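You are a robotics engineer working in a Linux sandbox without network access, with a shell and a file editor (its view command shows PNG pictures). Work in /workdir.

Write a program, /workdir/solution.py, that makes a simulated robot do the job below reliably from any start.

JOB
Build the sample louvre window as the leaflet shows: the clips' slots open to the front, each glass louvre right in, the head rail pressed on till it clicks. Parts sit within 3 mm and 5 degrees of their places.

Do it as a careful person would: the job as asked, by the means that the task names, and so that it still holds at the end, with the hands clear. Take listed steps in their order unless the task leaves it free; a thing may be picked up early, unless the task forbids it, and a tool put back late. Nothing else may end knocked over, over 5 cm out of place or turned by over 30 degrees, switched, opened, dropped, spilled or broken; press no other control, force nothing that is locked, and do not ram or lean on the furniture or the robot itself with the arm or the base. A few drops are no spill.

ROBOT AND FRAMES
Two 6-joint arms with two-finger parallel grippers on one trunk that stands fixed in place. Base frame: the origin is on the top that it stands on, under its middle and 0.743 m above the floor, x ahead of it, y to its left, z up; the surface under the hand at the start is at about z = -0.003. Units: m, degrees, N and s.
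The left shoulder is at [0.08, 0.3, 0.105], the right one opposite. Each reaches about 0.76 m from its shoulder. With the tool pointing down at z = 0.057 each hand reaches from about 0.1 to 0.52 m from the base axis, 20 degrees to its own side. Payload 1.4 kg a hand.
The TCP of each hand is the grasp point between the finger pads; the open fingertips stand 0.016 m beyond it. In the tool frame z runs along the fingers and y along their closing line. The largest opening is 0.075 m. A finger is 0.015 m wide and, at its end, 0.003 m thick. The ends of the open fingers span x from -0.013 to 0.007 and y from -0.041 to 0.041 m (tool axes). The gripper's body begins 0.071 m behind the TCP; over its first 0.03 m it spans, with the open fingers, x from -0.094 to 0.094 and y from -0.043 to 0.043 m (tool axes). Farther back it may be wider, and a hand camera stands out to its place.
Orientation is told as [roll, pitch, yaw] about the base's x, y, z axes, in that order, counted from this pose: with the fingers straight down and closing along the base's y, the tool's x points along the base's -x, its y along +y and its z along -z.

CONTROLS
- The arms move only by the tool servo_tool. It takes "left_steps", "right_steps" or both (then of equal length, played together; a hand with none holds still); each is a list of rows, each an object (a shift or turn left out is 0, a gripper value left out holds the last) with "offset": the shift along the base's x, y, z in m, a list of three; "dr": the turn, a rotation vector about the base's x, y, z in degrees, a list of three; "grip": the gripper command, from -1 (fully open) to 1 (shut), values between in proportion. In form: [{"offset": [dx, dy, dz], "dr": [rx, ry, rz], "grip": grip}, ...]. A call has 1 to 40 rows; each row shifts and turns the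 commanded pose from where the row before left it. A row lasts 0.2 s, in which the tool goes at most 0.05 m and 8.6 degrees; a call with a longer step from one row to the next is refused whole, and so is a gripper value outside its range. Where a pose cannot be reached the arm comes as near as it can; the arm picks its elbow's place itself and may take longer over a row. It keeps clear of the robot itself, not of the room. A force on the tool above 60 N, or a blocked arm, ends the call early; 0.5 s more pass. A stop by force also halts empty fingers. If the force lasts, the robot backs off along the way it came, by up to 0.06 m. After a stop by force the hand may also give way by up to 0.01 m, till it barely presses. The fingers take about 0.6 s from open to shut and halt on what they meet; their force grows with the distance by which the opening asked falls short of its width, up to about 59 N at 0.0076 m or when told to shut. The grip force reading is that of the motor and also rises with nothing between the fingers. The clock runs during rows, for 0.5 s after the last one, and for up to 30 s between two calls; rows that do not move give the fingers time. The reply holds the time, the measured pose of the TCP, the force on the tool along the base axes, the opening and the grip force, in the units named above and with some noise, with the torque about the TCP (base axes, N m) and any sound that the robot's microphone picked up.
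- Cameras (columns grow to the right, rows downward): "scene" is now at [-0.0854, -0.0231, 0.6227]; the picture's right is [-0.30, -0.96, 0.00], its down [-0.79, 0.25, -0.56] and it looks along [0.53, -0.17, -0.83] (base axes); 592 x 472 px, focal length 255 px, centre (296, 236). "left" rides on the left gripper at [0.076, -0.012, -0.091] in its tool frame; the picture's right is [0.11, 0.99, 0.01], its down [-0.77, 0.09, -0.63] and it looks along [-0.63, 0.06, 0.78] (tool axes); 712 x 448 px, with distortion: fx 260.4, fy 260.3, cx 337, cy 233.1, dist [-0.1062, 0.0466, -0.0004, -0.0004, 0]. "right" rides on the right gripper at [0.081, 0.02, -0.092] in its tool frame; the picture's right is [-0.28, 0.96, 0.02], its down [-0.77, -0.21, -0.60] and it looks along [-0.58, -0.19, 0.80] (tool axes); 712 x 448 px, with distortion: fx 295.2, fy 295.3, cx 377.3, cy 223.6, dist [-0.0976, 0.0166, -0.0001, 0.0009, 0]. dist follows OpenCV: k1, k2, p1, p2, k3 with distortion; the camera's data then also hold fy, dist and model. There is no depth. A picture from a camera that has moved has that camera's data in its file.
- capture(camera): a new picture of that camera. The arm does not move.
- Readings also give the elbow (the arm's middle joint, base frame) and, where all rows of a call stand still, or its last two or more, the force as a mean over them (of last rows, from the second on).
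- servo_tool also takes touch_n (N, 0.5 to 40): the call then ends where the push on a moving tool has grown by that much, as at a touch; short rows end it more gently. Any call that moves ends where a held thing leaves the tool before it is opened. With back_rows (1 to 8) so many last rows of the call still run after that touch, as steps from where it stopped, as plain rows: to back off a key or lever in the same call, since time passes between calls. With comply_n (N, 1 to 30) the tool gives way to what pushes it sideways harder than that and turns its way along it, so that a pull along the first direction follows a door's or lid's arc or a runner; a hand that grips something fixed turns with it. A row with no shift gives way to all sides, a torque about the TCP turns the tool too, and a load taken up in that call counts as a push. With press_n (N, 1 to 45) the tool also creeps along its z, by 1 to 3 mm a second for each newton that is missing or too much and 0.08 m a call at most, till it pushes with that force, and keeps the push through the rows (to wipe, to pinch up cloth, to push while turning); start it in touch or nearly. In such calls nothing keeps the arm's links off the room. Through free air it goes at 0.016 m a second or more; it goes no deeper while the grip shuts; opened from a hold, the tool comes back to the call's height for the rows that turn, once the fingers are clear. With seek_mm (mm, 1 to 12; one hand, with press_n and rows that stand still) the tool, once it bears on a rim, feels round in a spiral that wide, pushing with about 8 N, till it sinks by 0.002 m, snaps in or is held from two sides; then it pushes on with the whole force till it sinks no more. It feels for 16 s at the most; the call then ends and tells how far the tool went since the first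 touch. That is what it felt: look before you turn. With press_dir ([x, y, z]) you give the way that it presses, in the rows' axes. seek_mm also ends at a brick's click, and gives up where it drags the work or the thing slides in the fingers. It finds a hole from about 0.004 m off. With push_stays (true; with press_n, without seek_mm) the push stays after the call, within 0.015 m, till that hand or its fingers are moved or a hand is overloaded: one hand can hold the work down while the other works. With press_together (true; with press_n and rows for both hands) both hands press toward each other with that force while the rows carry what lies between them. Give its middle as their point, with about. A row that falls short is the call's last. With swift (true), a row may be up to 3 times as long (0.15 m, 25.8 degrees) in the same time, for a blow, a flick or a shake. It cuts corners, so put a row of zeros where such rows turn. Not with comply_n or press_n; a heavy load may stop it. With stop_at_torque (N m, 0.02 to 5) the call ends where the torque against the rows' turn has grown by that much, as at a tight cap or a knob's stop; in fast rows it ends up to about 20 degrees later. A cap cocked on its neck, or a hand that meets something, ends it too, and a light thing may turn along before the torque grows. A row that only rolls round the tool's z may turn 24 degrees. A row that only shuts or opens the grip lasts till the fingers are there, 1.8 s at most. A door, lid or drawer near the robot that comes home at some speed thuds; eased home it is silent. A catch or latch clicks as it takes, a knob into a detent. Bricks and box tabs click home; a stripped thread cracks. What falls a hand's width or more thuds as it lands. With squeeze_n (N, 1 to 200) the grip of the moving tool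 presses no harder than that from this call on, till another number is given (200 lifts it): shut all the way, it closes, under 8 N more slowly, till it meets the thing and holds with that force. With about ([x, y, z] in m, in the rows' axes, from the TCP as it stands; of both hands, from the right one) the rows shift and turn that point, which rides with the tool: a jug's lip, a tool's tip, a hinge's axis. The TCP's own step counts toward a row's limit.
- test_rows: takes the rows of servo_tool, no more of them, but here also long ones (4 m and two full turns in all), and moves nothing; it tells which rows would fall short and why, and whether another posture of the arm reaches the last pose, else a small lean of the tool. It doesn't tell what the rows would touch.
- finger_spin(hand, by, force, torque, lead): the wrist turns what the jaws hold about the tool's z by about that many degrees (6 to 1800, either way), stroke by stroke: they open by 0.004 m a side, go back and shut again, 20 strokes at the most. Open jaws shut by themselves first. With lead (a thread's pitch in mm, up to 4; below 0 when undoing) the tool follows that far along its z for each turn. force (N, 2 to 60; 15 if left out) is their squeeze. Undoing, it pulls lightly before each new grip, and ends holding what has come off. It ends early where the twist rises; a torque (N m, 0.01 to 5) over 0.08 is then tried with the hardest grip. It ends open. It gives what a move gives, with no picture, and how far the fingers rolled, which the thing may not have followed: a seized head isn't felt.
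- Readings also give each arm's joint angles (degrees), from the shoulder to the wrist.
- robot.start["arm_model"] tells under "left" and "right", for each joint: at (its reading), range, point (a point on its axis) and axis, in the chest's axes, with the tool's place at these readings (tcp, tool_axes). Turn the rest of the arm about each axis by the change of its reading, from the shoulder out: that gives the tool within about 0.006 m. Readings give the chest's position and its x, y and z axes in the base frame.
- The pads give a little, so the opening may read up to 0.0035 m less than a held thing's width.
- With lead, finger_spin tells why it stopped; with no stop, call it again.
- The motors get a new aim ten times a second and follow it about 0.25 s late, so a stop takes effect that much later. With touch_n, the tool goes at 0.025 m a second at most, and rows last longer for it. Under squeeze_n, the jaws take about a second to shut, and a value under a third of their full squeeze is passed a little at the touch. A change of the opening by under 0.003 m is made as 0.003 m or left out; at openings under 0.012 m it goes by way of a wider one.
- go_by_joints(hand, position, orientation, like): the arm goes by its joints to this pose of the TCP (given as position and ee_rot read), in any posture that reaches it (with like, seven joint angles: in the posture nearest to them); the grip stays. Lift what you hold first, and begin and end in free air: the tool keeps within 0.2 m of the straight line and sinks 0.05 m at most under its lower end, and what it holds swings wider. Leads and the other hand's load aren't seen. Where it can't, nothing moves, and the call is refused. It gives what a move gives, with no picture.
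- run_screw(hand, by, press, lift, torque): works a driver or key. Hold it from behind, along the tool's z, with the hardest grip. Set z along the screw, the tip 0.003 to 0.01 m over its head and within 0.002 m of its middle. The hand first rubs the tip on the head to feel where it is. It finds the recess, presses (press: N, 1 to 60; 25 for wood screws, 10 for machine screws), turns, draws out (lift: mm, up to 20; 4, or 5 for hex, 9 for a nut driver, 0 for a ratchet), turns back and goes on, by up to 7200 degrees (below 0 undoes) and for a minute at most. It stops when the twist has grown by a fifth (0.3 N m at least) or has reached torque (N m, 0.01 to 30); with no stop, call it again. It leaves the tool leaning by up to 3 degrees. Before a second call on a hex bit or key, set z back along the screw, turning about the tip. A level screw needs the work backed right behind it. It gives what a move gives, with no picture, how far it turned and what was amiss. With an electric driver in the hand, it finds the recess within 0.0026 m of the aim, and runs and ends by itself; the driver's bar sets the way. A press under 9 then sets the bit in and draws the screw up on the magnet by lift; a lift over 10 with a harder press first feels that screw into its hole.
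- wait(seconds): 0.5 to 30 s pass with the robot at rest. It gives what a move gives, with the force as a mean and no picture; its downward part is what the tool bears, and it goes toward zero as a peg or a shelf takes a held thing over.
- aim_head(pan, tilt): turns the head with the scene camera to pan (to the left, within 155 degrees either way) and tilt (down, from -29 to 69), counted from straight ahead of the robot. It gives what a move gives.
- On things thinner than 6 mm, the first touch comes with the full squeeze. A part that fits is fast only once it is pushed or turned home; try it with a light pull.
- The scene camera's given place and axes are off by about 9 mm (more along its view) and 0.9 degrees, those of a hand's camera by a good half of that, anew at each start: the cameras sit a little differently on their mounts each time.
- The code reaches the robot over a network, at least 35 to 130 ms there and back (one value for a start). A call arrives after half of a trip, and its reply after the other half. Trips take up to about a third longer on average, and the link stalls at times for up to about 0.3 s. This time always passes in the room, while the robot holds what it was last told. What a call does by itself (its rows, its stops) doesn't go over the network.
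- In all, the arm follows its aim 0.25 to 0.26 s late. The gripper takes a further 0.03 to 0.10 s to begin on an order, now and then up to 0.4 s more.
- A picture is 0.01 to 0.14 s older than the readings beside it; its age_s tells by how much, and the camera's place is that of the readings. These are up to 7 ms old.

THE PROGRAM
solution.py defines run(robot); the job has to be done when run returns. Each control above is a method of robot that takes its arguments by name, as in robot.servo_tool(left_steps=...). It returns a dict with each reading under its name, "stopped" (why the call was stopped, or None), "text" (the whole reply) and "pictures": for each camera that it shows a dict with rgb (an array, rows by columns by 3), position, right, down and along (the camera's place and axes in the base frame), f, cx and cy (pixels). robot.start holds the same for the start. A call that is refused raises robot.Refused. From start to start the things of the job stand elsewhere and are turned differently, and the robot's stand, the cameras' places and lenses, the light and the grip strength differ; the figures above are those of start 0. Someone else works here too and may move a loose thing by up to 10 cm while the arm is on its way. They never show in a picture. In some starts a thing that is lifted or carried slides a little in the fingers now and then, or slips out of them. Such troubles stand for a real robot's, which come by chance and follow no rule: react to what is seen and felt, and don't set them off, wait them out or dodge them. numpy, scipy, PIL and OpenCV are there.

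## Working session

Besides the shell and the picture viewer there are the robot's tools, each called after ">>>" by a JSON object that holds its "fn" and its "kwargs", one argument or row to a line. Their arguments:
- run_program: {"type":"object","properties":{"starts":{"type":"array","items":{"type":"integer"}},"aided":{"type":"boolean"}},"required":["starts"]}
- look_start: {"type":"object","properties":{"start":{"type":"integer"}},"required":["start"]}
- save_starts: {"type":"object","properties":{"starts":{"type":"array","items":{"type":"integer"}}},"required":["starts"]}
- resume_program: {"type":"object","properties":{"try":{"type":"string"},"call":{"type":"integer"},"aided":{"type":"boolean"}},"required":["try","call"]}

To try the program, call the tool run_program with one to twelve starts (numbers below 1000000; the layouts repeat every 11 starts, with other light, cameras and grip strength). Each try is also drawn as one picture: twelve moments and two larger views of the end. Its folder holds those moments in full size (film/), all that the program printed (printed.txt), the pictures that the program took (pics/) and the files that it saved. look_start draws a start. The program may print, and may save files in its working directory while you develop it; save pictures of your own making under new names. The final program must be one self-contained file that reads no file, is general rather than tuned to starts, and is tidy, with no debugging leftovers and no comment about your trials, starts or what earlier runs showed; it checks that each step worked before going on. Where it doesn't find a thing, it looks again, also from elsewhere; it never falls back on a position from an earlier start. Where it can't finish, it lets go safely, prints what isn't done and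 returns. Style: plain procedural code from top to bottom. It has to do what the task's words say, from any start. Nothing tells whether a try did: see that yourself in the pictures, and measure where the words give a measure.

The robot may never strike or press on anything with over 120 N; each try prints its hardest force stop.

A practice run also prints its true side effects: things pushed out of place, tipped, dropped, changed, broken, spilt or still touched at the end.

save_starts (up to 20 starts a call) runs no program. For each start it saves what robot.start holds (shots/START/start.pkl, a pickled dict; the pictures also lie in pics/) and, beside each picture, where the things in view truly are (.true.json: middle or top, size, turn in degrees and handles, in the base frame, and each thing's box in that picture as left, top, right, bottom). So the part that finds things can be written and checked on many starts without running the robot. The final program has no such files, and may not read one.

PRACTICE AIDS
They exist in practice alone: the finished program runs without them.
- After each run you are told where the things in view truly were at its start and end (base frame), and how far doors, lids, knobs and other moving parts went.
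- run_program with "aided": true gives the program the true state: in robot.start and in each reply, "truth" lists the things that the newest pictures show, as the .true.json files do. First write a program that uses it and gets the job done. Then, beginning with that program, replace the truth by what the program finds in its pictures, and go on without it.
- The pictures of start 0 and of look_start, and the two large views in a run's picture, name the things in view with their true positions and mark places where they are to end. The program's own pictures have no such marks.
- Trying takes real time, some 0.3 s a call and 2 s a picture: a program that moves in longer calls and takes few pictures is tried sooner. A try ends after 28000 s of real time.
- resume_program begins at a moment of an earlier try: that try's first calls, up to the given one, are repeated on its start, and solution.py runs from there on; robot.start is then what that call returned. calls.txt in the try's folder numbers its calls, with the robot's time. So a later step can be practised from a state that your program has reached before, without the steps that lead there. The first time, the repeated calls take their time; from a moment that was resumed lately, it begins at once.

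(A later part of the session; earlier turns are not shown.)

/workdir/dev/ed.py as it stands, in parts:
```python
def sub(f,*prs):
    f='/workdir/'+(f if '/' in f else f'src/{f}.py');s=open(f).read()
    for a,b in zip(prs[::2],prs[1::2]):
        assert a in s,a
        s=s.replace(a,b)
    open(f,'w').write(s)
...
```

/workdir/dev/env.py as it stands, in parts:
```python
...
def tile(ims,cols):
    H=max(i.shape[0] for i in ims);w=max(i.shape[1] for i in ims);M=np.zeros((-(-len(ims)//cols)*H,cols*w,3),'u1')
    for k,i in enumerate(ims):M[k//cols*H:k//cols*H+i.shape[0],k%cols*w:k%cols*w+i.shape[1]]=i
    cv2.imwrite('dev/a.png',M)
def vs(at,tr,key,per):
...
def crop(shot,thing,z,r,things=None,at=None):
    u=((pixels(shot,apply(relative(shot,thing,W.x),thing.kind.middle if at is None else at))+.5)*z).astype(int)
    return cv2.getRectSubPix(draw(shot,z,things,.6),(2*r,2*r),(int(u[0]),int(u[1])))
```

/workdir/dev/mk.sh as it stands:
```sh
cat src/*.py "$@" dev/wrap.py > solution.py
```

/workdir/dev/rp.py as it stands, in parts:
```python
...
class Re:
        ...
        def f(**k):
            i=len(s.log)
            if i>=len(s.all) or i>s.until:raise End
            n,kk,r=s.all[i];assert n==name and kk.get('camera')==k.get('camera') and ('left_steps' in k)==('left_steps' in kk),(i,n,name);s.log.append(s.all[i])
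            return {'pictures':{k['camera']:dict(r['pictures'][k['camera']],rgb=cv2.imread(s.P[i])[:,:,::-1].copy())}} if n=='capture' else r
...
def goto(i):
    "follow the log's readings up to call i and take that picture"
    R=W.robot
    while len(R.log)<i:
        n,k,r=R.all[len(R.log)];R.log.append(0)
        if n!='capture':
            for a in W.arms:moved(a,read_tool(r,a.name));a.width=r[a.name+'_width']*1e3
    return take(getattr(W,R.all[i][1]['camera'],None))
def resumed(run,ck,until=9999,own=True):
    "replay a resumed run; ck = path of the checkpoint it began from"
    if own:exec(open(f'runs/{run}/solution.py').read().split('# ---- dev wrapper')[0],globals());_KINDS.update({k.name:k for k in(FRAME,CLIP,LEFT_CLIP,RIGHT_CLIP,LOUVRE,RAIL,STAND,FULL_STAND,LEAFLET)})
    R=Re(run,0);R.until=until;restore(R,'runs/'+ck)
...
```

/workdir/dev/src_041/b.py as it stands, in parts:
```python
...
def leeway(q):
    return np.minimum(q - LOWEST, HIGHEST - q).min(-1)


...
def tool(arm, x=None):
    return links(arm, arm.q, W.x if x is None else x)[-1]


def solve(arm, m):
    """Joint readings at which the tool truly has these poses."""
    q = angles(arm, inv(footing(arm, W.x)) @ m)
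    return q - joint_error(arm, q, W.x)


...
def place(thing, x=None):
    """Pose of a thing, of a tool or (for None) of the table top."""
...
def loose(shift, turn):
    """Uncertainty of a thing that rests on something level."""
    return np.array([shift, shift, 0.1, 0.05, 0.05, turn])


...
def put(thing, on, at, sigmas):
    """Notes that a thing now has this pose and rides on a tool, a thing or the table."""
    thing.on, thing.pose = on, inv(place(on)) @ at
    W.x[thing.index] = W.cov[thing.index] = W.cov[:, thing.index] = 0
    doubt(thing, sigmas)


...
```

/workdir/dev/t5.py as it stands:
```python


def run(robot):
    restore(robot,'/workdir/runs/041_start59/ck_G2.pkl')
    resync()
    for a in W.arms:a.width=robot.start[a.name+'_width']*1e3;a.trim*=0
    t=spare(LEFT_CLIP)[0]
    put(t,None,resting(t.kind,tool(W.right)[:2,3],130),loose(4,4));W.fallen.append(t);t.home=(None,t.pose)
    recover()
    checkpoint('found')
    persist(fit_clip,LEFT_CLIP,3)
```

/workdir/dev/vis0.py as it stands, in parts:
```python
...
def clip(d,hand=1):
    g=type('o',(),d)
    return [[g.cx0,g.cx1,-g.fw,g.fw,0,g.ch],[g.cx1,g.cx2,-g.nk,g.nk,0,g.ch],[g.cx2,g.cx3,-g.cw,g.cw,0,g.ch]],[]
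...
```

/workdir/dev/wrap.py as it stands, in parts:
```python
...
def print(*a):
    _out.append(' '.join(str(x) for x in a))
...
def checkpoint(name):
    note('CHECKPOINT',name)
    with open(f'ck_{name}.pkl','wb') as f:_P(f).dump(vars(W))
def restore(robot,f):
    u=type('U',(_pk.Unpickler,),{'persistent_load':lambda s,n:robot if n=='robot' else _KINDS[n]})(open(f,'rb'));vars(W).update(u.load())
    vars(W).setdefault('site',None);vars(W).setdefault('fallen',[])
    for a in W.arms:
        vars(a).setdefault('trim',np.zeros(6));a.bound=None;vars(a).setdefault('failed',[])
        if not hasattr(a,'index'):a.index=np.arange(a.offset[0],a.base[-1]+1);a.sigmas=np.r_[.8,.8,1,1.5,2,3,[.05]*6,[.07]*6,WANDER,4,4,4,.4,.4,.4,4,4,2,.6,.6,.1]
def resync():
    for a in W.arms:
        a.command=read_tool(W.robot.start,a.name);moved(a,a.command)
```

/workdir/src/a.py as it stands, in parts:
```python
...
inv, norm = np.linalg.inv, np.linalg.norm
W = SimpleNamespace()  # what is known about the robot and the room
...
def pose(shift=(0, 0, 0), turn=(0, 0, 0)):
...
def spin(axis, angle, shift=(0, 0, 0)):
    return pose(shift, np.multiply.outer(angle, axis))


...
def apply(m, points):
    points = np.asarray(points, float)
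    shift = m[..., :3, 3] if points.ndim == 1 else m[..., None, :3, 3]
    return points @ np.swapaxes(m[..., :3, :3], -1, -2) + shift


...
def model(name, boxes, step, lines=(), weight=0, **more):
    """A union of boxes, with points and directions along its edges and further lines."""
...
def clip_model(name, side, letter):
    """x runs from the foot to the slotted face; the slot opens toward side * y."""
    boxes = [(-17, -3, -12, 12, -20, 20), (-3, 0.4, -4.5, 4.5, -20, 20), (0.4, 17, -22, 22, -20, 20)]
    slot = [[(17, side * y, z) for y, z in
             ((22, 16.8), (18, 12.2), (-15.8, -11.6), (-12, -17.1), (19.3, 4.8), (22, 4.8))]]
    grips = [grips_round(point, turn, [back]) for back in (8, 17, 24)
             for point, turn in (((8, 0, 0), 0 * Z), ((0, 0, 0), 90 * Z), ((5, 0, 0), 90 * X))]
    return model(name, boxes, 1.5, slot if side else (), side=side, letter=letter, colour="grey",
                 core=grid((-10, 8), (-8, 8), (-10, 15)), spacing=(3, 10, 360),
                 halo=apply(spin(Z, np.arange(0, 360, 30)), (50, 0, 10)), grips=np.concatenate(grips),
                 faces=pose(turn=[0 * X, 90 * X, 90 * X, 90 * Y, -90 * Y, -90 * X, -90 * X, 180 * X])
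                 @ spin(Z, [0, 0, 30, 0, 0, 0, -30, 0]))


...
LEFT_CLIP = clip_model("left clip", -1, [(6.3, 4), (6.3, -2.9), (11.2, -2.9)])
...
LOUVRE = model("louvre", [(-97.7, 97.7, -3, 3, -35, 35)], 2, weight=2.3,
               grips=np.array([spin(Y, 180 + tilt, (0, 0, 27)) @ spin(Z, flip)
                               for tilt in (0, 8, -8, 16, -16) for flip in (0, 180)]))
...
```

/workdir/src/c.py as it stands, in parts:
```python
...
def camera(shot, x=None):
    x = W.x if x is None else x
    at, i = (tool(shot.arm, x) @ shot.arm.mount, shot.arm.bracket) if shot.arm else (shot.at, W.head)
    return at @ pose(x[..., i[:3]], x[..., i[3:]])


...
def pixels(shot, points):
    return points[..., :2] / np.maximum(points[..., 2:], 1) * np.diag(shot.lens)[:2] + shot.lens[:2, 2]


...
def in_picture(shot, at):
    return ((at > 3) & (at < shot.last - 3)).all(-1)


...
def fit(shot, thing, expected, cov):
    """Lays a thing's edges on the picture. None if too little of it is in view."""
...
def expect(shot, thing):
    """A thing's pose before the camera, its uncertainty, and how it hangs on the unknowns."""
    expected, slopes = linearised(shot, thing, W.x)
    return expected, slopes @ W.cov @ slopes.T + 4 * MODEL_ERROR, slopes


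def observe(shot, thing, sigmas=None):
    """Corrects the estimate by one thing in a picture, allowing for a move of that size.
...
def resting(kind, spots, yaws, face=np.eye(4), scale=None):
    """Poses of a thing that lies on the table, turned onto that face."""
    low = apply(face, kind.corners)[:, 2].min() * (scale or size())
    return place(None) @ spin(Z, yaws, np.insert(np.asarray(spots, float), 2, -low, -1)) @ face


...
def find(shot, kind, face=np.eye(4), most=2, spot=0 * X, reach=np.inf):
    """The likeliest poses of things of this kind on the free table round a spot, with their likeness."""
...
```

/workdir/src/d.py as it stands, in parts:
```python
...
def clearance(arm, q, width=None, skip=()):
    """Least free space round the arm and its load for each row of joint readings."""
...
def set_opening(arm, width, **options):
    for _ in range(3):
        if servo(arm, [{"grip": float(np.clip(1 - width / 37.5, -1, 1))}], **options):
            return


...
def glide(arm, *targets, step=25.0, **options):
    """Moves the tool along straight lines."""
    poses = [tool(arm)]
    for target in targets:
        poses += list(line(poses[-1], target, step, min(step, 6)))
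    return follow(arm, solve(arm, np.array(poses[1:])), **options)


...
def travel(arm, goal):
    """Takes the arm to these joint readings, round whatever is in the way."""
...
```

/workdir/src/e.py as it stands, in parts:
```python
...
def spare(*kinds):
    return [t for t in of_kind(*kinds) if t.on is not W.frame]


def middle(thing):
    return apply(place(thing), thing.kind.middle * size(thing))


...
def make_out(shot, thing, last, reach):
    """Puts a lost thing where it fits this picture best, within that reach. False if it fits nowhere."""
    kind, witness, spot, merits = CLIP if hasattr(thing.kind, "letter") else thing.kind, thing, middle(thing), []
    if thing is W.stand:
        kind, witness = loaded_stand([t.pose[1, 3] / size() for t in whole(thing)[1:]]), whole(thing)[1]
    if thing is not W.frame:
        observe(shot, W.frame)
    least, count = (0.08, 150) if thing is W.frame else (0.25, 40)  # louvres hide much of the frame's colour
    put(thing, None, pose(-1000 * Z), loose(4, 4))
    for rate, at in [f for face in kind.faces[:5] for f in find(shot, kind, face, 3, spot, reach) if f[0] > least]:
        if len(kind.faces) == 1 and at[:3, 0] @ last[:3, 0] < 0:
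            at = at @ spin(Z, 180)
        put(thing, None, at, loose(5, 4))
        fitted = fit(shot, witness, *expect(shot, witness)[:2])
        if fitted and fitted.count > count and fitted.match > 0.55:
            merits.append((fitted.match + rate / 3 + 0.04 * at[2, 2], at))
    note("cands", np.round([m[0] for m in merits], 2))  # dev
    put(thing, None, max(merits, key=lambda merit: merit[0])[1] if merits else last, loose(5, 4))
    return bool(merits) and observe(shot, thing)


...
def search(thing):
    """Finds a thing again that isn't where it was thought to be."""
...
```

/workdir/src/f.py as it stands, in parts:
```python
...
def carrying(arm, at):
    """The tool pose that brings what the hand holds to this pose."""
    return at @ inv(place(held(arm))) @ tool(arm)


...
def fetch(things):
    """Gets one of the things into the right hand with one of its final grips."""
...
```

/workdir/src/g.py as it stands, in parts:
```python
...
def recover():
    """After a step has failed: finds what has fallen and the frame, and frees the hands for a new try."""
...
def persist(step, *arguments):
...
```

```bash
cd /workdir && cat dev/env.py; cat > dev/q.py <<'EOF'
exec(open('/workdir/dev/rp.py').read())
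resumed('043_start59','043_start59/ck_found.pkl',own=False)
t=spare(LEFT_CLIP)[0]
P=place(t);ims=[]
for i,(n,k,r) in enumerate(W.robot.all):
    if n!='capture':continue
    s=goto(i)
    c=np.array([424,76,22]) if i<92 else np.array([378,6,20])
    u=pixels(s,apply(inv(camera(s)),c))
    d=norm(camera(s)[:3,3]-c)
    if not in_picture(s,u) or d>330:continue
    im=np.uint8(np.clip(s.tone**2-8,0,255))[:,:,::-1]
    h=int(50*s.lens[0,0]/d)+4
    im=cv2.resize(cv2.getRectSubPix(np.ascontiguousarray(im),(2*h,2*h),tuple(u.tolist())),(200,200),interpolation=cv2.INTER_CUBIC)
    cv2.putText(im,str(i),(3,14),0,.5,(0,255,255),1);ims.append(im)
ims=ims[:30]
while len(ims)%6:ims.append(0*ims[0])
cv2.imwrite('dev/a.png',np.vstack([np.hstack(ims[i:i+6]) for i in range(0,len(ims),6)]))
EOF
python dev/q.py
```

```text
import json,time,sys
exec(open('dev/fake.py').read())
for _f in sorted(glob.glob('src/*.py')):exec(compile(open(_f).read(),_f,'exec'))
np.set_printoptions(precision=2,suppress=True,linewidth=170)
def trace(*a):pass
def truth(s):
    D={}
    for f in glob.glob(f'shots/{s}/pics/*.true.json'):
        for t in json.load(open(f))['things']: D[(t['name'],tuple(t['centre']))]=t
    return list(D.values())
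def loadpic(f):
    c=json.load(open(f[:-4]+'.json'));c['rgb']=cv2.imread(f)[:,:,::-1].copy();return c
def draw(shot,z=1,things=None,gamma=.8):
    im=cv2.resize((np.clip((shot.tone[:,:,::-1]**2-8)/255,0,1)**gamma*255).astype('u1'),None,fx=z,fy=z,interpolation=cv2.INTER_CUBIC)
    for t in W.things if things is None else things:
        m=relative(shot,t,W.x)
        for u in outline(shot,m,t.kind,in_view(shot,t,m))[0]:cv2.circle(im,tuple(np.round((u+.5)*z-.5).astype(int).tolist()),0 if z<3 else 1,(0,255,255),-1)
    return im
def tile(ims,cols):
    H=max(i.shape[0] for i in ims);w=max(i.shape[1] for i in ims);M=np.zeros((-(-len(ims)//cols)*H,cols*w,3),'u1')
    for k,i in enumerate(ims):M[k//cols*H:k//cols*H+i.shape[0],k%cols*w:k%cols*w+i.shape[1]]=i
    cv2.imwrite('dev/a.png',M)
def vs(at,tr,key,per):
    t=min([t for t in tr if key in t['name']],key=lambda t:norm(np.array(t['centre'][:2])*1e3-at[:2,3]))
    return round(norm(np.array(t['centre'][:2])*1e3-at[:2,3])),round((yaw_of(at)-t['yaw']-180*('right' in t['name'])+per/2)%per-per/2)
_w=open('dev/wrap.py').read();import pickle as _pk;exec(_w[_w.index('def note'):])
def checkpoint(n):pass
def loosen():
    "replay that only follows the log's pictures"
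    def skip(until):
        R=W.robot
        while len(R.log)<len(R.all) and R.all[len(R.log)][0] not in until:
            r=R.all[len(R.log)][2];R.log.append(0)
            for each in W.arms:moved(each,read_tool(r,each.name));each.width=r[each.name+'_width']*1e3
        if len(R.log)>=len(R.all):raise End
    def look(arm,*a,**k):
        skip(['capture']);n=W.robot.all[len(W.robot.log)][1]['camera'];return take(getattr(W,n,None))
    globals().update(look=look,rest=lambda a:0,raise_arms=lambda:skip(['aim_head']))
class Pic:
    fake=1;log=[0]
    def capture(s,camera):return {'pictures':{camera:loadpic(s.f)}}
def pic(f):
    W.robot.f=glob.glob(f)[0];n=W.robot.f[:-4].split('_')[-1];return take(getattr(W,n,None))
def crop(shot,thing,z,r,things=None,at=None):
    u=((pixels(shot,apply(relative(shot,thing,W.x),thing.kind.middle if at is None else at))+.5)*z).astype(int)
    return cv2.getRectSubPix(draw(shot,z,things,.6),(2*r,2*r),(int(u[0]),int(u[1])))
```

View /workdir/dev/a.png

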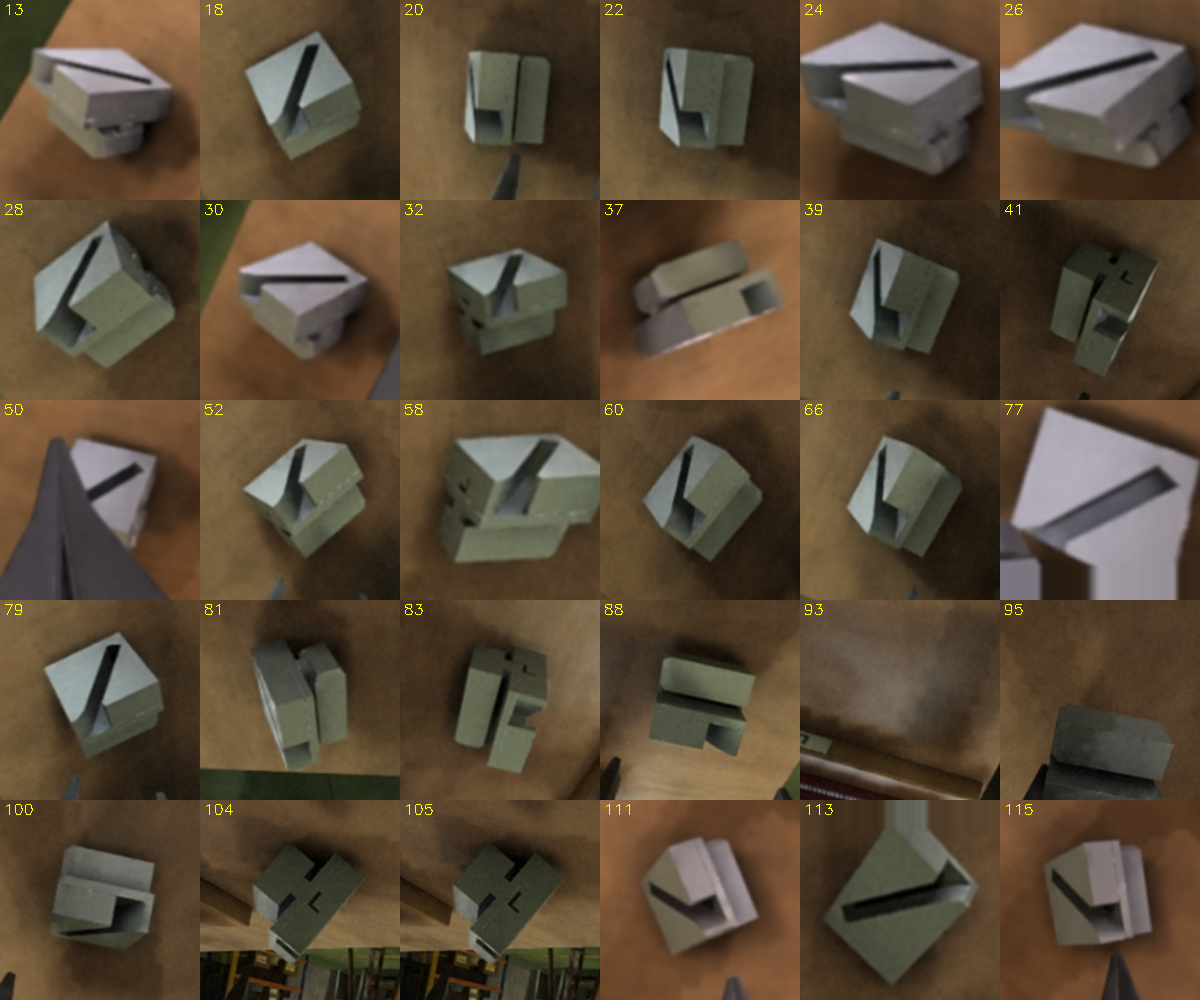

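```bash
cd /workdir && cat dev/ed.py && python - <<'EOF'
import sys;sys.path.insert(0,'dev')
from ed import *
sub('c','low = apply(face, kind.corners)[:, 2].min()','low = apply(face, kind.points)[:, 2].min()')
sub('a','''                 faces=pose(turn=[0 * X, 90 * X, 90 * X, 90 * Y, -90 * Y, -90 * X, -90 * X, 180 * X])
                 @ spin(Z, [0, 0, 30, 0, 0, 0, -30, 0]))''','''                 faces=np.array(faces))''',
'''    return model(name, boxes, 1.5, slot''','''    # On its side, a clip mostly tips onto its foot. By its outline alone, both ends look alike.
    faces = [*spin(Y, [0, 90, -90]), spin(X, 90) @ spin(Z, 30)]
    faces += [spin(X, -90) @ spin(Z, -30), spin(X, 180)] if side else [spin(X, 90)]
    return model(name, boxes, 1.5, slot''')
sub('e','for face in kind.faces[:5] for','for face in kind.faces for')
EOF
sh dev/mk.sh dev/t5.py
```

```text
def sub(f,*prs):
    f='/workdir/'+(f if '/' in f else f'src/{f}.py');s=open(f).read()
    for a,b in zip(prs[::2],prs[1::2]):
        assert a in s,a
        s=s.replace(a,b)
    open(f,'w').write(s)
def fn(f,*codes):
    "replace top-level functions by name (or append)"
    import re
    f=f'/workdir/src/{f}.py';s=open(f).read()
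    for c in codes:
        c=c.strip('\n')+'\n';ns=[n for n in re.findall(r'^def (\w+)',c,re.M) if re.search(rf'^def {n}\(',s,re.M)]
        pat=lambda n:rf'^def {n}\(.*\n(?:(?:[ ].*)?\n)*?(?=\n*(?:^\S|\Z))'
        for n in ns[1:]:s=re.sub('\n\n'+pat(n),'',s,count=1,flags=re.M)
        s=re.sub(pat(ns[0]),lambda m:c,s,count=1,flags=re.M) if ns else s+'\n\n'+c
    open(f,'w').write(s)
```

>>> {"fn": "resume_program", "kwargs": {
  "try": "041_start59",
  "call": 400
}}

```text
start 59: the program ran to its end; ended at 867 s after 60 calls; force stops 0; side effects: none; picture: runs/044_start59/film.png
truly, at the start (base frame, m): louvre frame middle [0.426, -0.136, 0.106], turned -148.0 degrees; left blade clip middle [0.116, -0.092, 0.02], turned -83.0 degrees; right blade clip middle [0.424, -0.289, 0.02], turned 97.0 degrees; glass louvre middle [0.33, 0.216, 0.045], turned 124.0 degrees; left blade clip middle [0.198, 0.036, 0.02], turned -73.0 degrees; right blade clip middle [0.489, -0.412, 0.02], turned -38.0 degrees; glass louvre middle [0.297, 0.193, 0.045], turned 124.0 degrees; left blade clip middle [0.238, -0.051, 0.02], turned -46.0 degrees; right blade clip middle [0.584, -0.377, 0.02], turned -58.0 degrees; glass louvre middle [0.264, 0.17, 0.045], turned 124.0 degrees; left blade clip middle [0.366, -0.002, 0.02], turned 127.0 degrees; right blade clip middle [0.544, -0.475, 0.02], turned -73.0 degrees; glass louvre middle [0.23, 0.147, 0.045], turned 124.0 degrees; head rail middle [0.661, -0.315, 0.012], turned 97.0 degrees; blade stand middle [0.28, 0.181, 0.013], turned 124.0 degrees; leaflet middle [0.378, -0.553, 0.131], turned 125.0 degrees
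truly, at the end (base frame, m): louvre frame middle [0.344, -0.162, 0.106], turned -155.0 degrees; left blade clip middle [0.444, -0.116, 0.097], turned -155.0 degrees; right blade clip middle [0.245, -0.209, 0.054], turned -157.0 degrees; glass louvre middle [0.339, -0.148, 0.06], turned -155.0 degrees; left blade clip middle [0.444, -0.116, 0.054], turned -155.0 degrees; right blade clip middle [0.244, -0.208, 0.097], turned -155.0 degrees; glass louvre middle [0.339, -0.147, 0.102], turned -155.0 degrees; left blade clip middle [0.444, -0.116, 0.139], turned -155.0 degrees; right blade clip middle [0.584, -0.377, 0.02], turned -58.0 degrees; glass louvre middle [0.339, -0.148, 0.145], turned -155.0 degrees; left blade clip middle [0.443, -0.115, 0.181], turned -155.0 degrees; right blade clip middle [0.245, -0.208, 0.139], turned -157.0 degrees; glass louvre middle [0.23, 0.147, 0.045], turned 124.0 degrees; head rail middle [0.661, -0.315, 0.012], turned 97.0 degrees; blade stand middle [0.28, 0.181, 0.013], turned 124.0 degrees
```

```bash
cd /workdir && grep -v "^   #" runs/044_start59/out.txt | grep -v lower | cut -c1-150 | head -50; cat > dev/t5.py <<'EOF'


def run(robot):
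    restore(robot,'/workdir/runs/041_start60/ck_R3.pkl')
    resync()
    for a in W.arms:a.width=robot.start[a.name+'_width']*1e3;a.trim*=0
    t=min(spare(LOUVRE),key=lambda t:middle(t)[1])
    put(t,None,resting(LOUVRE,tool(W.left)[:2,3],130),loose(4,4));W.fallen.append(t);t.home=(W.stand,t.pose)
    recover()
    checkpoint('found')
    persist(fit_louvre,3)
EOF
sh dev/mk.sh dev/t5.py
```

```text
  @2 search frame [ 349.62 -160.01  108.13]
  @3 cands []
  @4 cands []
  @7 cands [0.89]
  @9 cands [0.79]
  @9 found [ 349.82 -160.09  108.22] [   0.01   -0.01 -153.92]
  @9 search left clip [386.58 -13.56  22.32]
  @10 cands []
  @11 cands []
  @14 cands [0.85 0.7 ]
  @16 cands [1.02]
  @16 letter [0.86 0.62]
  @16 found [329.18  89.26  22.28] [  0.03  -0.   177.49]
  @18 CHECKPOINT found
  @18 shift left clip 98 right [329.18  89.26  22.28] [300. -20.] -160.00000000000003
  @24 picked left clip 45.900000000000006 [ 0.86 -0.17  1.06  0.23 -0.01 -0.04]
  @26 grip [-1.87  0.03  0.42 -0.08  0.01  0.39]
  @38 picked left clip 46.199999999999996 [ 0.6   0.09 -0.17 -0.07  0.24 -0.32]
  @40 grip [-0.37  0.    0.17  0.13 -0.29  0.21]
  @51 nearest [ 0.12 -0.54  0.53 -0.12  0.07  0.09]
  @54 proud left clip [ 0.33  1.11 -8.41  0.04 -0.12  0.06]
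  @59 seated left clip [ 0.29 -0.01  0.05  0.86  0.06 -0.29]
cpu 13 real 102 calls 61
```

>>> {"fn": "resume_program", "kwargs": {
  "try": "041_start60",
  "call": 604
}}

```text
start 60: the program ran to its end; ended at 1210 s after 81 calls; force stops 0; side effects: none; picture: runs/045_start60/film.png
truly, at the start (base frame, m): louvre frame middle [0.34, -0.15, 0.085], turned 165.0 degrees; left blade clip middle [0.572, -0.242, 0.009], turned 176.0 degrees; right blade clip middle [0.659, -0.22, 0.009], turned -13.0 degrees; glass louvre middle [0.339, 0.203, 0.031], turned 130.0 degrees; left blade clip middle [0.189, 0.036, 0.009], turned 6.0 degrees; right blade clip middle [0.145, 0.106, 0.009], turned 147.0 degrees; glass louvre middle [0.312, 0.18, 0.031], turned 130.0 degrees; left blade clip middle [0.677, -0.297, 0.009], turned -71.0 degrees; right blade clip middle [0.514, -0.371, 0.009], turned -67.0 degrees; glass louvre middle [0.285, 0.157, 0.031], turned 130.0 degrees; left blade clip middle [0.122, -0.087, 0.009], turned -59.0 degrees; right blade clip middle [0.133, -0.028, 0.009], turned 90.0 degrees; glass louvre middle [0.258, 0.135, 0.031], turned 130.0 degrees; head rail middle [0.682, -0.065, 0.003], turned 153.0 degrees; blade stand middle [0.298, 0.169, 0.003], turned 130.0 degrees; leaflet middle [0.446, -0.549, 0.118], turned 143.0 degrees
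truly, at the end (base frame, m): louvre frame middle [0.356, -0.144, 0.085], turned -148.0 degrees; right blade clip middle [0.275, -0.196, 0.15], turned -150.0 degrees; glass louvre middle [0.349, -0.133, 0.155], turned -148.0 degrees; right blade clip middle [0.274, -0.195, 0.076], turned -148.0 degrees; glass louvre middle [0.349, -0.132, 0.118], turned -148.0 degrees; left blade clip middle [0.438, -0.094, 0.15], turned -148.0 degrees; right blade clip middle [0.274, -0.195, 0.113], turned -148.0 degrees; glass louvre middle [0.349, -0.132, 0.081], turned -148.0 degrees; right blade clip middle [0.274, -0.196, 0.039], turned -148.0 degrees; glass louvre middle [0.35, -0.132, 0.044], turned -148.0 degrees; head rail middle [0.682, -0.065, 0.003], turned 153.0 degrees; blade stand middle [0.298, 0.169, 0.003], turned 130.0 degrees
```

```bash
cd /workdir && grep -v "^   #" runs/045_start60/out.txt | cut -c1-150 | sed -n 7,30p; cat > dev/t5.py <<'EOF'


def run(robot):
    restore(robot,'/workdir/runs/041_start59/ck_G2.pkl')
    resync()
    arm=W.right
    for turn in ((50,0,0),(-50,0,0),(0,70,0),(55,30,0)):
        t=fetch(spare(LEFT_CLIP))
        qs=solve(arm,carrying(arm,spin(Z,np.arange(0,360,15),(330,0,45))@pose(turn=turn)))
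        sc=np.minimum(leeway(qs),clearance(arm,qs,60,[t]))
        print('DROP',turn,sc.max(),travel(arm,qs[sc.argmax()]))
        set_opening(arm,70)
        put(t,None,resting(t.kind,middle(t)[:2],130),loose(4,4));W.fallen.append(t)
        glide(arm,tool(arm)@pose(-40*Z),pose(40*Z)@tool(arm)@pose(-40*Z))
        search(W.fallen.pop())
    persist(fit_clip,LEFT_CLIP,3)
EOF
sh dev/mk.sh dev/t5.py
```

```text
  @9 search louvre [342.   136.64  26.02]
  @15 glass 0.98 [314.48 152.05  27.88  91.02   0.93 134.37]
  @17 found [315.02 151.36  21.63] [ 0.  1. -0.]
  @19 CHECKPOINT found
  @19 scoop left [-40.  18.  -0.] [ 0. -1.  0.] 0 82
  @27 scooped 64.4 [-2.3  0.5  1.1]
  @32 hand_over left [413.4  -20.98 269.48] [-60.45  -2.65 125.36 -43.15  60.37  55.12] [ 27.9   -7.04  84.35  44.76  65.45 -25.32] 14.66827893054522
  @47 hand_over right [343.84  48.45 280.45] [ 39.46 -15.48  98.97  31.77  56.84 -54.44] [-43.01 -10.96  87.33  54.46  97.31  54.31] 28.13601032091632
  @69 nearest [-0.14 -0.23  0.54  0.12  0.07  0.09]
  @73 proud louvre [ 0.53  0.53 -6.42  0.03  0.36 -0.31]
  @76 proud louvre [-1.13  0.36 -1.18  0.07  0.11  0.16]
  @76 proud louvre [-1.13  0.36 -1.18  0.07  0.11  0.16]
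  @80 seated louvre [-0.46  0.2  -0.39 -0.36  0.02  0.17]
cpu 11 real 171 calls 82
```

>>> {"fn": "resume_program", "kwargs": {
  "try": "041_start59",
  "call": 378
}}

```text
start 59: the program ran to its end; ended at 1157 s after 170 calls; force stops 0; side effects: none; picture: runs/046_start59/film.png
truly, at the start (base frame, m): louvre frame middle [0.426, -0.136, 0.106], turned -148.0 degrees; left blade clip middle [0.116, -0.092, 0.02], turned -83.0 degrees; right blade clip middle [0.424, -0.289, 0.02], turned 97.0 degrees; glass louvre middle [0.33, 0.216, 0.045], turned 124.0 degrees; left blade clip middle [0.198, 0.036, 0.02], turned -73.0 degrees; right blade clip middle [0.489, -0.412, 0.02], turned -38.0 degrees; glass louvre middle [0.297, 0.193, 0.045], turned 124.0 degrees; left blade clip middle [0.238, -0.051, 0.02], turned -46.0 degrees; right blade clip middle [0.584, -0.377, 0.02], turned -58.0 degrees; glass louvre middle [0.264, 0.17, 0.045], turned 124.0 degrees; left blade clip middle [0.366, -0.002, 0.02], turned 127.0 degrees; right blade clip middle [0.544, -0.475, 0.02], turned -73.0 degrees; glass louvre middle [0.23, 0.147, 0.045], turned 124.0 degrees; head rail middle [0.661, -0.315, 0.012], turned 97.0 degrees; blade stand middle [0.28, 0.181, 0.013], turned 124.0 degrees; leaflet middle [0.378, -0.553, 0.131], turned 125.0 degrees
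truly, at the end (base frame, m): louvre frame middle [0.344, -0.162, 0.106], turned -155.0 degrees; right blade clip middle [0.245, -0.209, 0.054], turned -157.0 degrees; glass louvre middle [0.339, -0.148, 0.06], turned -155.0 degrees; right blade clip middle [0.244, -0.208, 0.097], turned -155.0 degrees; glass louvre middle [0.339, -0.147, 0.102], turned -155.0 degrees; left blade clip middle [0.444, -0.116, 0.139], turned -155.0 degrees; right blade clip middle [0.584, -0.377, 0.02], turned -58.0 degrees; glass louvre middle [0.339, -0.148, 0.145], turned -155.0 degrees; left blade clip middle [0.37, -0.003, 0.019], turned -132.0 degrees; right blade clip middle [0.245, -0.208, 0.139], turned -157.0 degrees; glass louvre middle [0.23, 0.147, 0.045], turned 124.0 degrees; head rail middle [0.661, -0.315, 0.012], turned 97.0 degrees; leaflet middle [0.378, -0.553, 0.131], turned 125.0 degrees; blade stand middle [0.28, 0.181, 0.013], turned 124.0 degrees
```

```bash
cd /workdir && grep -v "^   #" runs/046_start59/out.txt | grep -v "cands \[\]" | cut -c1-150 | head -90
```

```text
  @0 shift left clip 98 right [370.26   0.29  22.55] [360.   0.] -160.00000000000003
  @5 picked left clip 46.199999999999996 [-0.36  0.08  2.52 -0.02  0.01  0.12]
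  @7 grip [-0.89  0.11 -1.98 -0.21 -0.31 -0.34]
  @19 picked left clip 46.199999999999996 [ 0.94 -0.42  0.58  0.36  0.22 -0.47]
  @21 grip [-1.15  0.1  -0.27 -0.15 -0.64  0.67]
DROP (50, 0, 0) 16.27541114523383 True
  @24 search left clip [330.02  -2.78  22.33]
  @26 cands [0.94]
  @28 cands [0.96]
  @28 letter [0.9  0.63]
  @28 found [348.88 -11.32  22.46] [   0.     -0.   -121.19]
  @28 shift left clip 98 right [348.88 -11.32  22.46] [320. -20.] -160.00000000000003
  @33 picked left clip 46.199999999999996 [ 1.07  0.63  0.66  0.04 -0.22  0.02]
  @35 grip [-0.97 -0.04  0.17  0.08  0.19 -0.12]
  @47 picked left clip 46.199999999999996 [ 0.44  0.6   0.13 -0.05  0.02  0.04]
  @49 grip [-1.52  0.01  0.92 -0.44 -0.45 -0.15]
DROP (-50, 0, 0) 16.75275861642349 True
  @52 search left clip [329.32  -2.48  22.39]
  @54 cands [1.01]
  @57 cands [0.94]
  @57 letter [0.84 0.61]
  @57 found [360.45  32.02  22.56] [ -0.     0.01 159.11]
  @57 shift left clip 98 right [360.45  32.02  22.56] [360.   0.] -160.00000000000003
  @62 picked left clip 46.199999999999996 [-0.37  0.17  0.7  -0.01 -0.03  0.1 ]
  @64 grip [ 0.43 -0.07 -0.6  -0.1   0.23 -0.19]
  @76 picked left clip 46.199999999999996 [ 0.79 -0.33  0.63  0.01  0.37 -0.36]
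  @78 grip [-0.91  0.15 -0.71 -0.09 -1.31  0.34]
DROP (0, 70, 0) -90.67750726470808 False
  @80 search left clip [359.84  -0.55  22.49]
  @89 cands [0.91]
  @93 cands [0.75 0.99]
  @95 cands [0.83]
  @95 letter [0 0]
  @97 letter [0 0]
  @99 letter [0 0]
  @101 letter [ 0.2  -0.01]
  @107 cands [0.76]
  @111 cands [0.81 0.92]
  @113 cands [0.81]
  @113 letter [0 0]
  @115 letter [0 0]
  @117 letter [0 0]
  @119 cands [0.64]
  @121 cands [0.83]
  @123 cands [0.83]
  @123 letter [ 0.05 -0.1 ]
  @125 letter [0.16 0.1 ]
  @127 letter [0.62 0.6 ]
  @129 letter [0 0]
  @138 cands [0.75]
  @140 cands [0.85]
  @140 letter [-0.08 -0.37]
  @142 letter [0 0]
  @144 letter [0.43 0.33]
  @146 letter [0 0]
  @148 letter [0.69 0.52]
Traceback (most recent call last):
  File "solution.py", line 2089, in run
    try:_run(L)
        ~~~~^^^
  File "solution.py", line 2061, in run
    search(W.fallen.pop())
    ~~~~~~^^^^^^^^^^^^^^^^
  File "solution.py", line 1244, in search
    raise Lost("the " + thing.kind.name + " is not to be found")
<run_path>.Lost: the left clip is not to be found

cpu 93 real 403 calls 171
```

```bash
cd /workdir && cat > dev/q.py <<'EOF'
exec(open('/workdir/dev/rp.py').read())
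run,ck,a,b=sys.argv[1:5];c=np.array(eval(sys.argv[5]))
resumed(run,ck,own=False)
ims=[]
for i,(n,k,r) in enumerate(W.robot.all):
    if n!='capture' or i<int(a) or i>int(b):continue
    s=goto(i)
    u=pixels(s,apply(inv(camera(s)),c))
    d=norm(camera(s)[:3,3]-c)
    if not in_picture(s,u) or d>330:continue
    im=np.uint8(np.clip(s.tone**2-8,0,255))[:,:,::-1]
    h=int(50*s.lens[0,0]/d)+4
    im=cv2.resize(cv2.getRectSubPix(np.ascontiguousarray(im),(2*h,2*h),tuple(u.tolist())),(200,200),interpolation=cv2.INTER_CUBIC)
    cv2.putText(im,str(i),(3,14),0,.5,(0,255,255),1);ims.append(im)
ims=ims[:24]
while len(ims)%6:ims.append(0*ims[0])
cv2.imwrite('dev/a.png',np.vstack([np.hstack(ims[i:i+6]) for i in range(0,len(ims),6)]))
EOF
python dev/q.py 046_start59 041_start59/ck_G2.pkl 80 150 370,-3,20;  sed -n '/@80 search/,/@129/p' runs/046_start59/out.txt | grep -v frame | tr '\n' ';' | tr -s ' '
```

```text
 @80 search left clip [359.84 -0.55 22.49]; @81 cands []; @82 cands []; @84 cands []; @86 cands []; @89 cands [0.91]; #89 s left cl98 m0.69 n78 s1; @91 cands []; @93 cands [0.75 0.99]; #93 l left cl98 m0.81 n132 s1; @95 cands [0.83]; #95 r left cl98 m0.58 n210 s1; @95 letter [0 0]; #97 r left cl98 m0.54 n271 s0; @97 letter [0 0]; #99 r left cl98 m0.54 n254 s0; @99 letter [0 0]; #101 r left cl98 m0.67 n254 s4; @101 letter [ 0.2 -0.01]; @103 cands []; @105 cands []; @107 cands [0.76]; #107 r left cl98 m0.55 n217 s1; @109 cands []; @111 cands [0.81 0.92]; #111 l left cl98 m0.72 n163 s0; @113 cands [0.81]; #113 r left cl98 m0.57 n210 s1; @113 letter [0 0]; #115 r left cl98 m0.52 n248 s0; @115 letter [0 0]; #117 r left cl98 m0.58 n282 s0; @117 letter [0 0]; @119 cands [0.64]; #119 r left cl98 m0.43 n138 s14; @121 cands [0.83]; #121 r left cl98 m0.61 n202 s0; @123 cands [0.83];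 #123 r left cl98 m0.58 n192 s1; @123 letter [ 0.05 -0.1 ]; #125 r left cl98 m0.60 n244 s1; @125 letter [0.16 0.1 ]; #127 r left cl98 m0.69 n270 s1; @127 letter [0.62 0.6 ]; #129 r left cl98 m0.59 n252 s0; @129 letter [0 0];
```

View /workdir/dev/a.png

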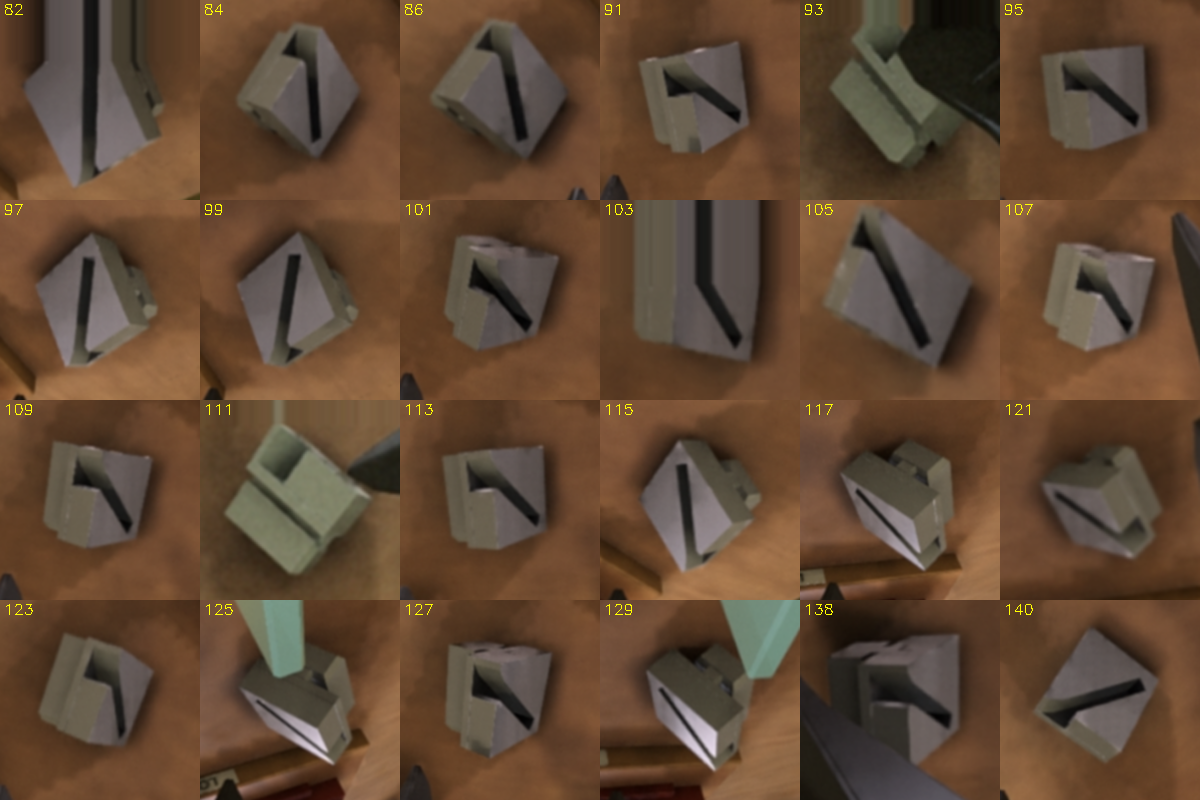

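```bash
cd /workdir && sed -n 95,204p src/b.py; cat > dev/q2.py <<'EOF'
exec(open('/workdir/dev/rp.py').read())
resumed('046_start59','041_start59/ck_G2.pkl',own=False)
t=spare(LEFT_CLIP)[0];ims=[]
for i in (84,91,95,97,107,111,117,121,127):
    s=goto(i);observe(s,W.frame)
    put(t,None,pose(-1000*Z),loose(4,4))
    C=[(k,)+f for k,face in enumerate(LEFT_CLIP.faces) for f in find(s,LEFT_CLIP,face,1,np.array([370,0,20]),80)]
    o=[]
    for k,rate,at in C:
        put(t,None,at,(5,5,1,4,4,4));f=fit(s,t,*expect(s,t)[:2])
        m=camera(s)@f.pose
        o.append((round(f.match,2),k,round(rate,2),round(np.degrees(np.arcsin(m[2,0]))),at))
    o.sort(key=lambda a:-a[0]);print(i,[tuple(map(float,a[:4])) for a in o[:4]])
    put(t,None,o[0][-1],(5,5,1,4,4,4));observe(s,t);ims.append(crop(s,t,3,130,[t]))
tile(ims,5)
EOF
python dev/q2.py
```

```text
# ------------------------------------------------------------------ the estimate


def unknowns(sigmas):
    index = len(W.x) + np.arange(len(sigmas))
    W.x = np.r_[W.x, np.zeros(len(sigmas))]
    W.cov = block_diag(W.cov, np.diag(np.square(sigmas)))
    return index


def read_tool(reply, name):
    turn = Rotation.from_euler("xyz", reply[name + "_ee_rot"], degrees=True).as_rotvec(degrees=True)
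    return pose(np.multiply(reply[name + "_position"], 1000), turn) @ DOWN


def read_camera(picture):
    axes = np.array([picture["right"], picture["down"], picture["along"]]).T
    return pose(np.multiply(picture["position"], 1000), turn_of(axes))


def new_arm(name, side):
    start = W.robot.start
    at, first = read_tool(start, name), len(W.x)
    arm = SimpleNamespace(
        name=name, shoulder=np.array([60, 300 * side, 105.0]), command=at, flank=np.zeros(6), trim=np.zeros(6),
        width=start[name + "_width"] * 1000, mount=inv(at) @ read_camera(start["pictures"][name]),
        offset=unknowns([0.8, 0.8, 1, 1.5, 2, 3]), sag=unknowns([0.05] * 6),
        play=unknowns([0.07] * 6), wander=unknowns(WANDER), bracket=unknowns([4] * 3 + [0.4] * 3),
        base=unknowns([4, 4, 2, 0.6, 0.6, 0.1]))
    arm.q, arm.bound, arm.failed, arm.index = angles(arm, at), None, [], np.arange(first, len(W.x))
    arm.sigmas = np.sqrt(W.cov[arm.index, arm.index])
    return arm


def begin(robot):
    W.robot, W.random, W.unseen, W.site = robot, np.random.default_rng(0), 290, None
    W.x, W.cov, W.things, W.fallen, W.heard = np.zeros(0), np.zeros((0, 0)), [], [], ""
    W.table, W.size = unknowns([6, 0.06])
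    W.head = unknowns([7, 7, 12, 0.7, 0.7, 0.7])
    W.left, W.right = W.arms = new_arm("left", 1), new_arm("right", -1)


def moved(arm, at):
    """Takes in a new reading of the tool; the farther it went, the less the old error holds."""
    q = angles(arm, at)
    keep = np.exp(-abs(q - arm.q).sum() / 25 - abs(q - arm.q) / 5)
    arm.flank = np.clip(arm.flank + (q - arm.q) / 0.17, -1, 1)
    arm.q, i = q, arm.wander
    W.x[i] *= keep
    W.cov[i] *= keep[:, None]
    W.cov[:, i] *= keep
    W.cov[i, i] += WANDER ** 2 * (1 - keep ** 2)


def other_arm(arm):
    return W.left if arm is W.right else W.right


def is_arm(holder):
    return holder is W.left or holder is W.right


def place(thing, x=None):
    """Pose of a thing, of a tool or (for None) of the table top."""
    x = W.x if x is None else x
    if thing is None:
        return pose(np.multiply.outer(x[..., W.table] - 4, Z))
    if is_arm(thing):
        return tool(thing, x)
    return place(thing.on, x) @ plus(thing.pose, x[..., thing.index])


def size(thing=None):
    return np.exp(W.x[W.size if thing is None else thing.size])


def loose(shift, turn):
    """Uncertainty of a thing that rests on something level."""
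    return np.array([shift, shift, 0.1, 0.05, 0.05, turn])


def doubt(thing, sigmas):
    W.cov[thing.index, thing.index] += np.square(sigmas)


def put(thing, on, at, sigmas):
    """Notes that a thing now has this pose and rides on a tool, a thing or the table."""
    thing.on, thing.pose = on, inv(place(on)) @ at
    W.x[thing.index] = W.cov[thing.index] = W.cov[:, thing.index] = 0
    doubt(thing, sigmas)


def new_thing(kind, on, at, sigmas):
    thing = SimpleNamespace(number=len(W.x), kind=kind, index=unknowns(np.zeros(6)), size=W.size)
    put(thing, on, at, sigmas)
    W.things.append(thing)
    return thing


def held(arm):
    return next((t for t in W.things if t.on is arm), None)


def among(thing, things):
    return any(thing is t for t in things)


def whole(thing):
    """A thing and all that rides on it."""
    return [t for t in W.things if thing and (t is thing or t.on is thing)]
84 [(0.69, 4.0, 0.66, 29.0), (0.58, 3.0, 0.58, 29.0), (0.39, 5.0, 0.29, -8.0), (0.35, 2.0, 0.32, 84.0)]
91 [(0.69, 4.0, 0.76, 30.0), (0.54, 2.0, 0.44, 88.0), (0.53, 3.0, 0.64, 30.0), (0.43, 1.0, 0.36, -84.0)]
95 [(0.76, 4.0, 0.79, 29.0), (0.6, 3.0, 0.62, 31.0), (0.51, 0.0, 0.28, -3.0), (0.51, 2.0, 0.44, 87.0)]
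97 [(0.7, 4.0, 0.71, 30.0), (0.54, 3.0, 0.54, 30.0), (0.31, 1.0, 0.22, -77.0), (0.31, 2.0, 0.23, 86.0)]
107 [(0.66, 4.0, 0.63, 30.0), (0.58, 3.0, 0.57, 31.0), (0.5, 5.0, 0.28, -6.0), (0.49, 2.0, 0.29, 84.0)]
111 [(0.74, 4.0, 0.58, 30.0), (0.73, 3.0, 0.65, 30.0), (0.55, 1.0, 0.43, -87.0), (0.44, 5.0, 0.27, -7.0)]
117 [(0.69, 4.0, 0.68, 30.0), (0.6, 3.0, 0.58, 30.0), (0.28, 1.0, 0.2, -89.0), (0.26, 2.0, 0.22, 87.0)]
121 [(0.68, 4.0, 0.71, 30.0), (0.6, 3.0, 0.63, 30.0), (0.39, 2.0, 0.35, 87.0), (0.37, 1.0, 0.3, -87.0)]
127 [(0.71, 4.0, 0.68, 29.0), (0.61, 3.0, 0.53, 30.0), (0.39, 1.0, 0.33, -86.0), (0.35, 2.0, 0.28, 83.0)]
```

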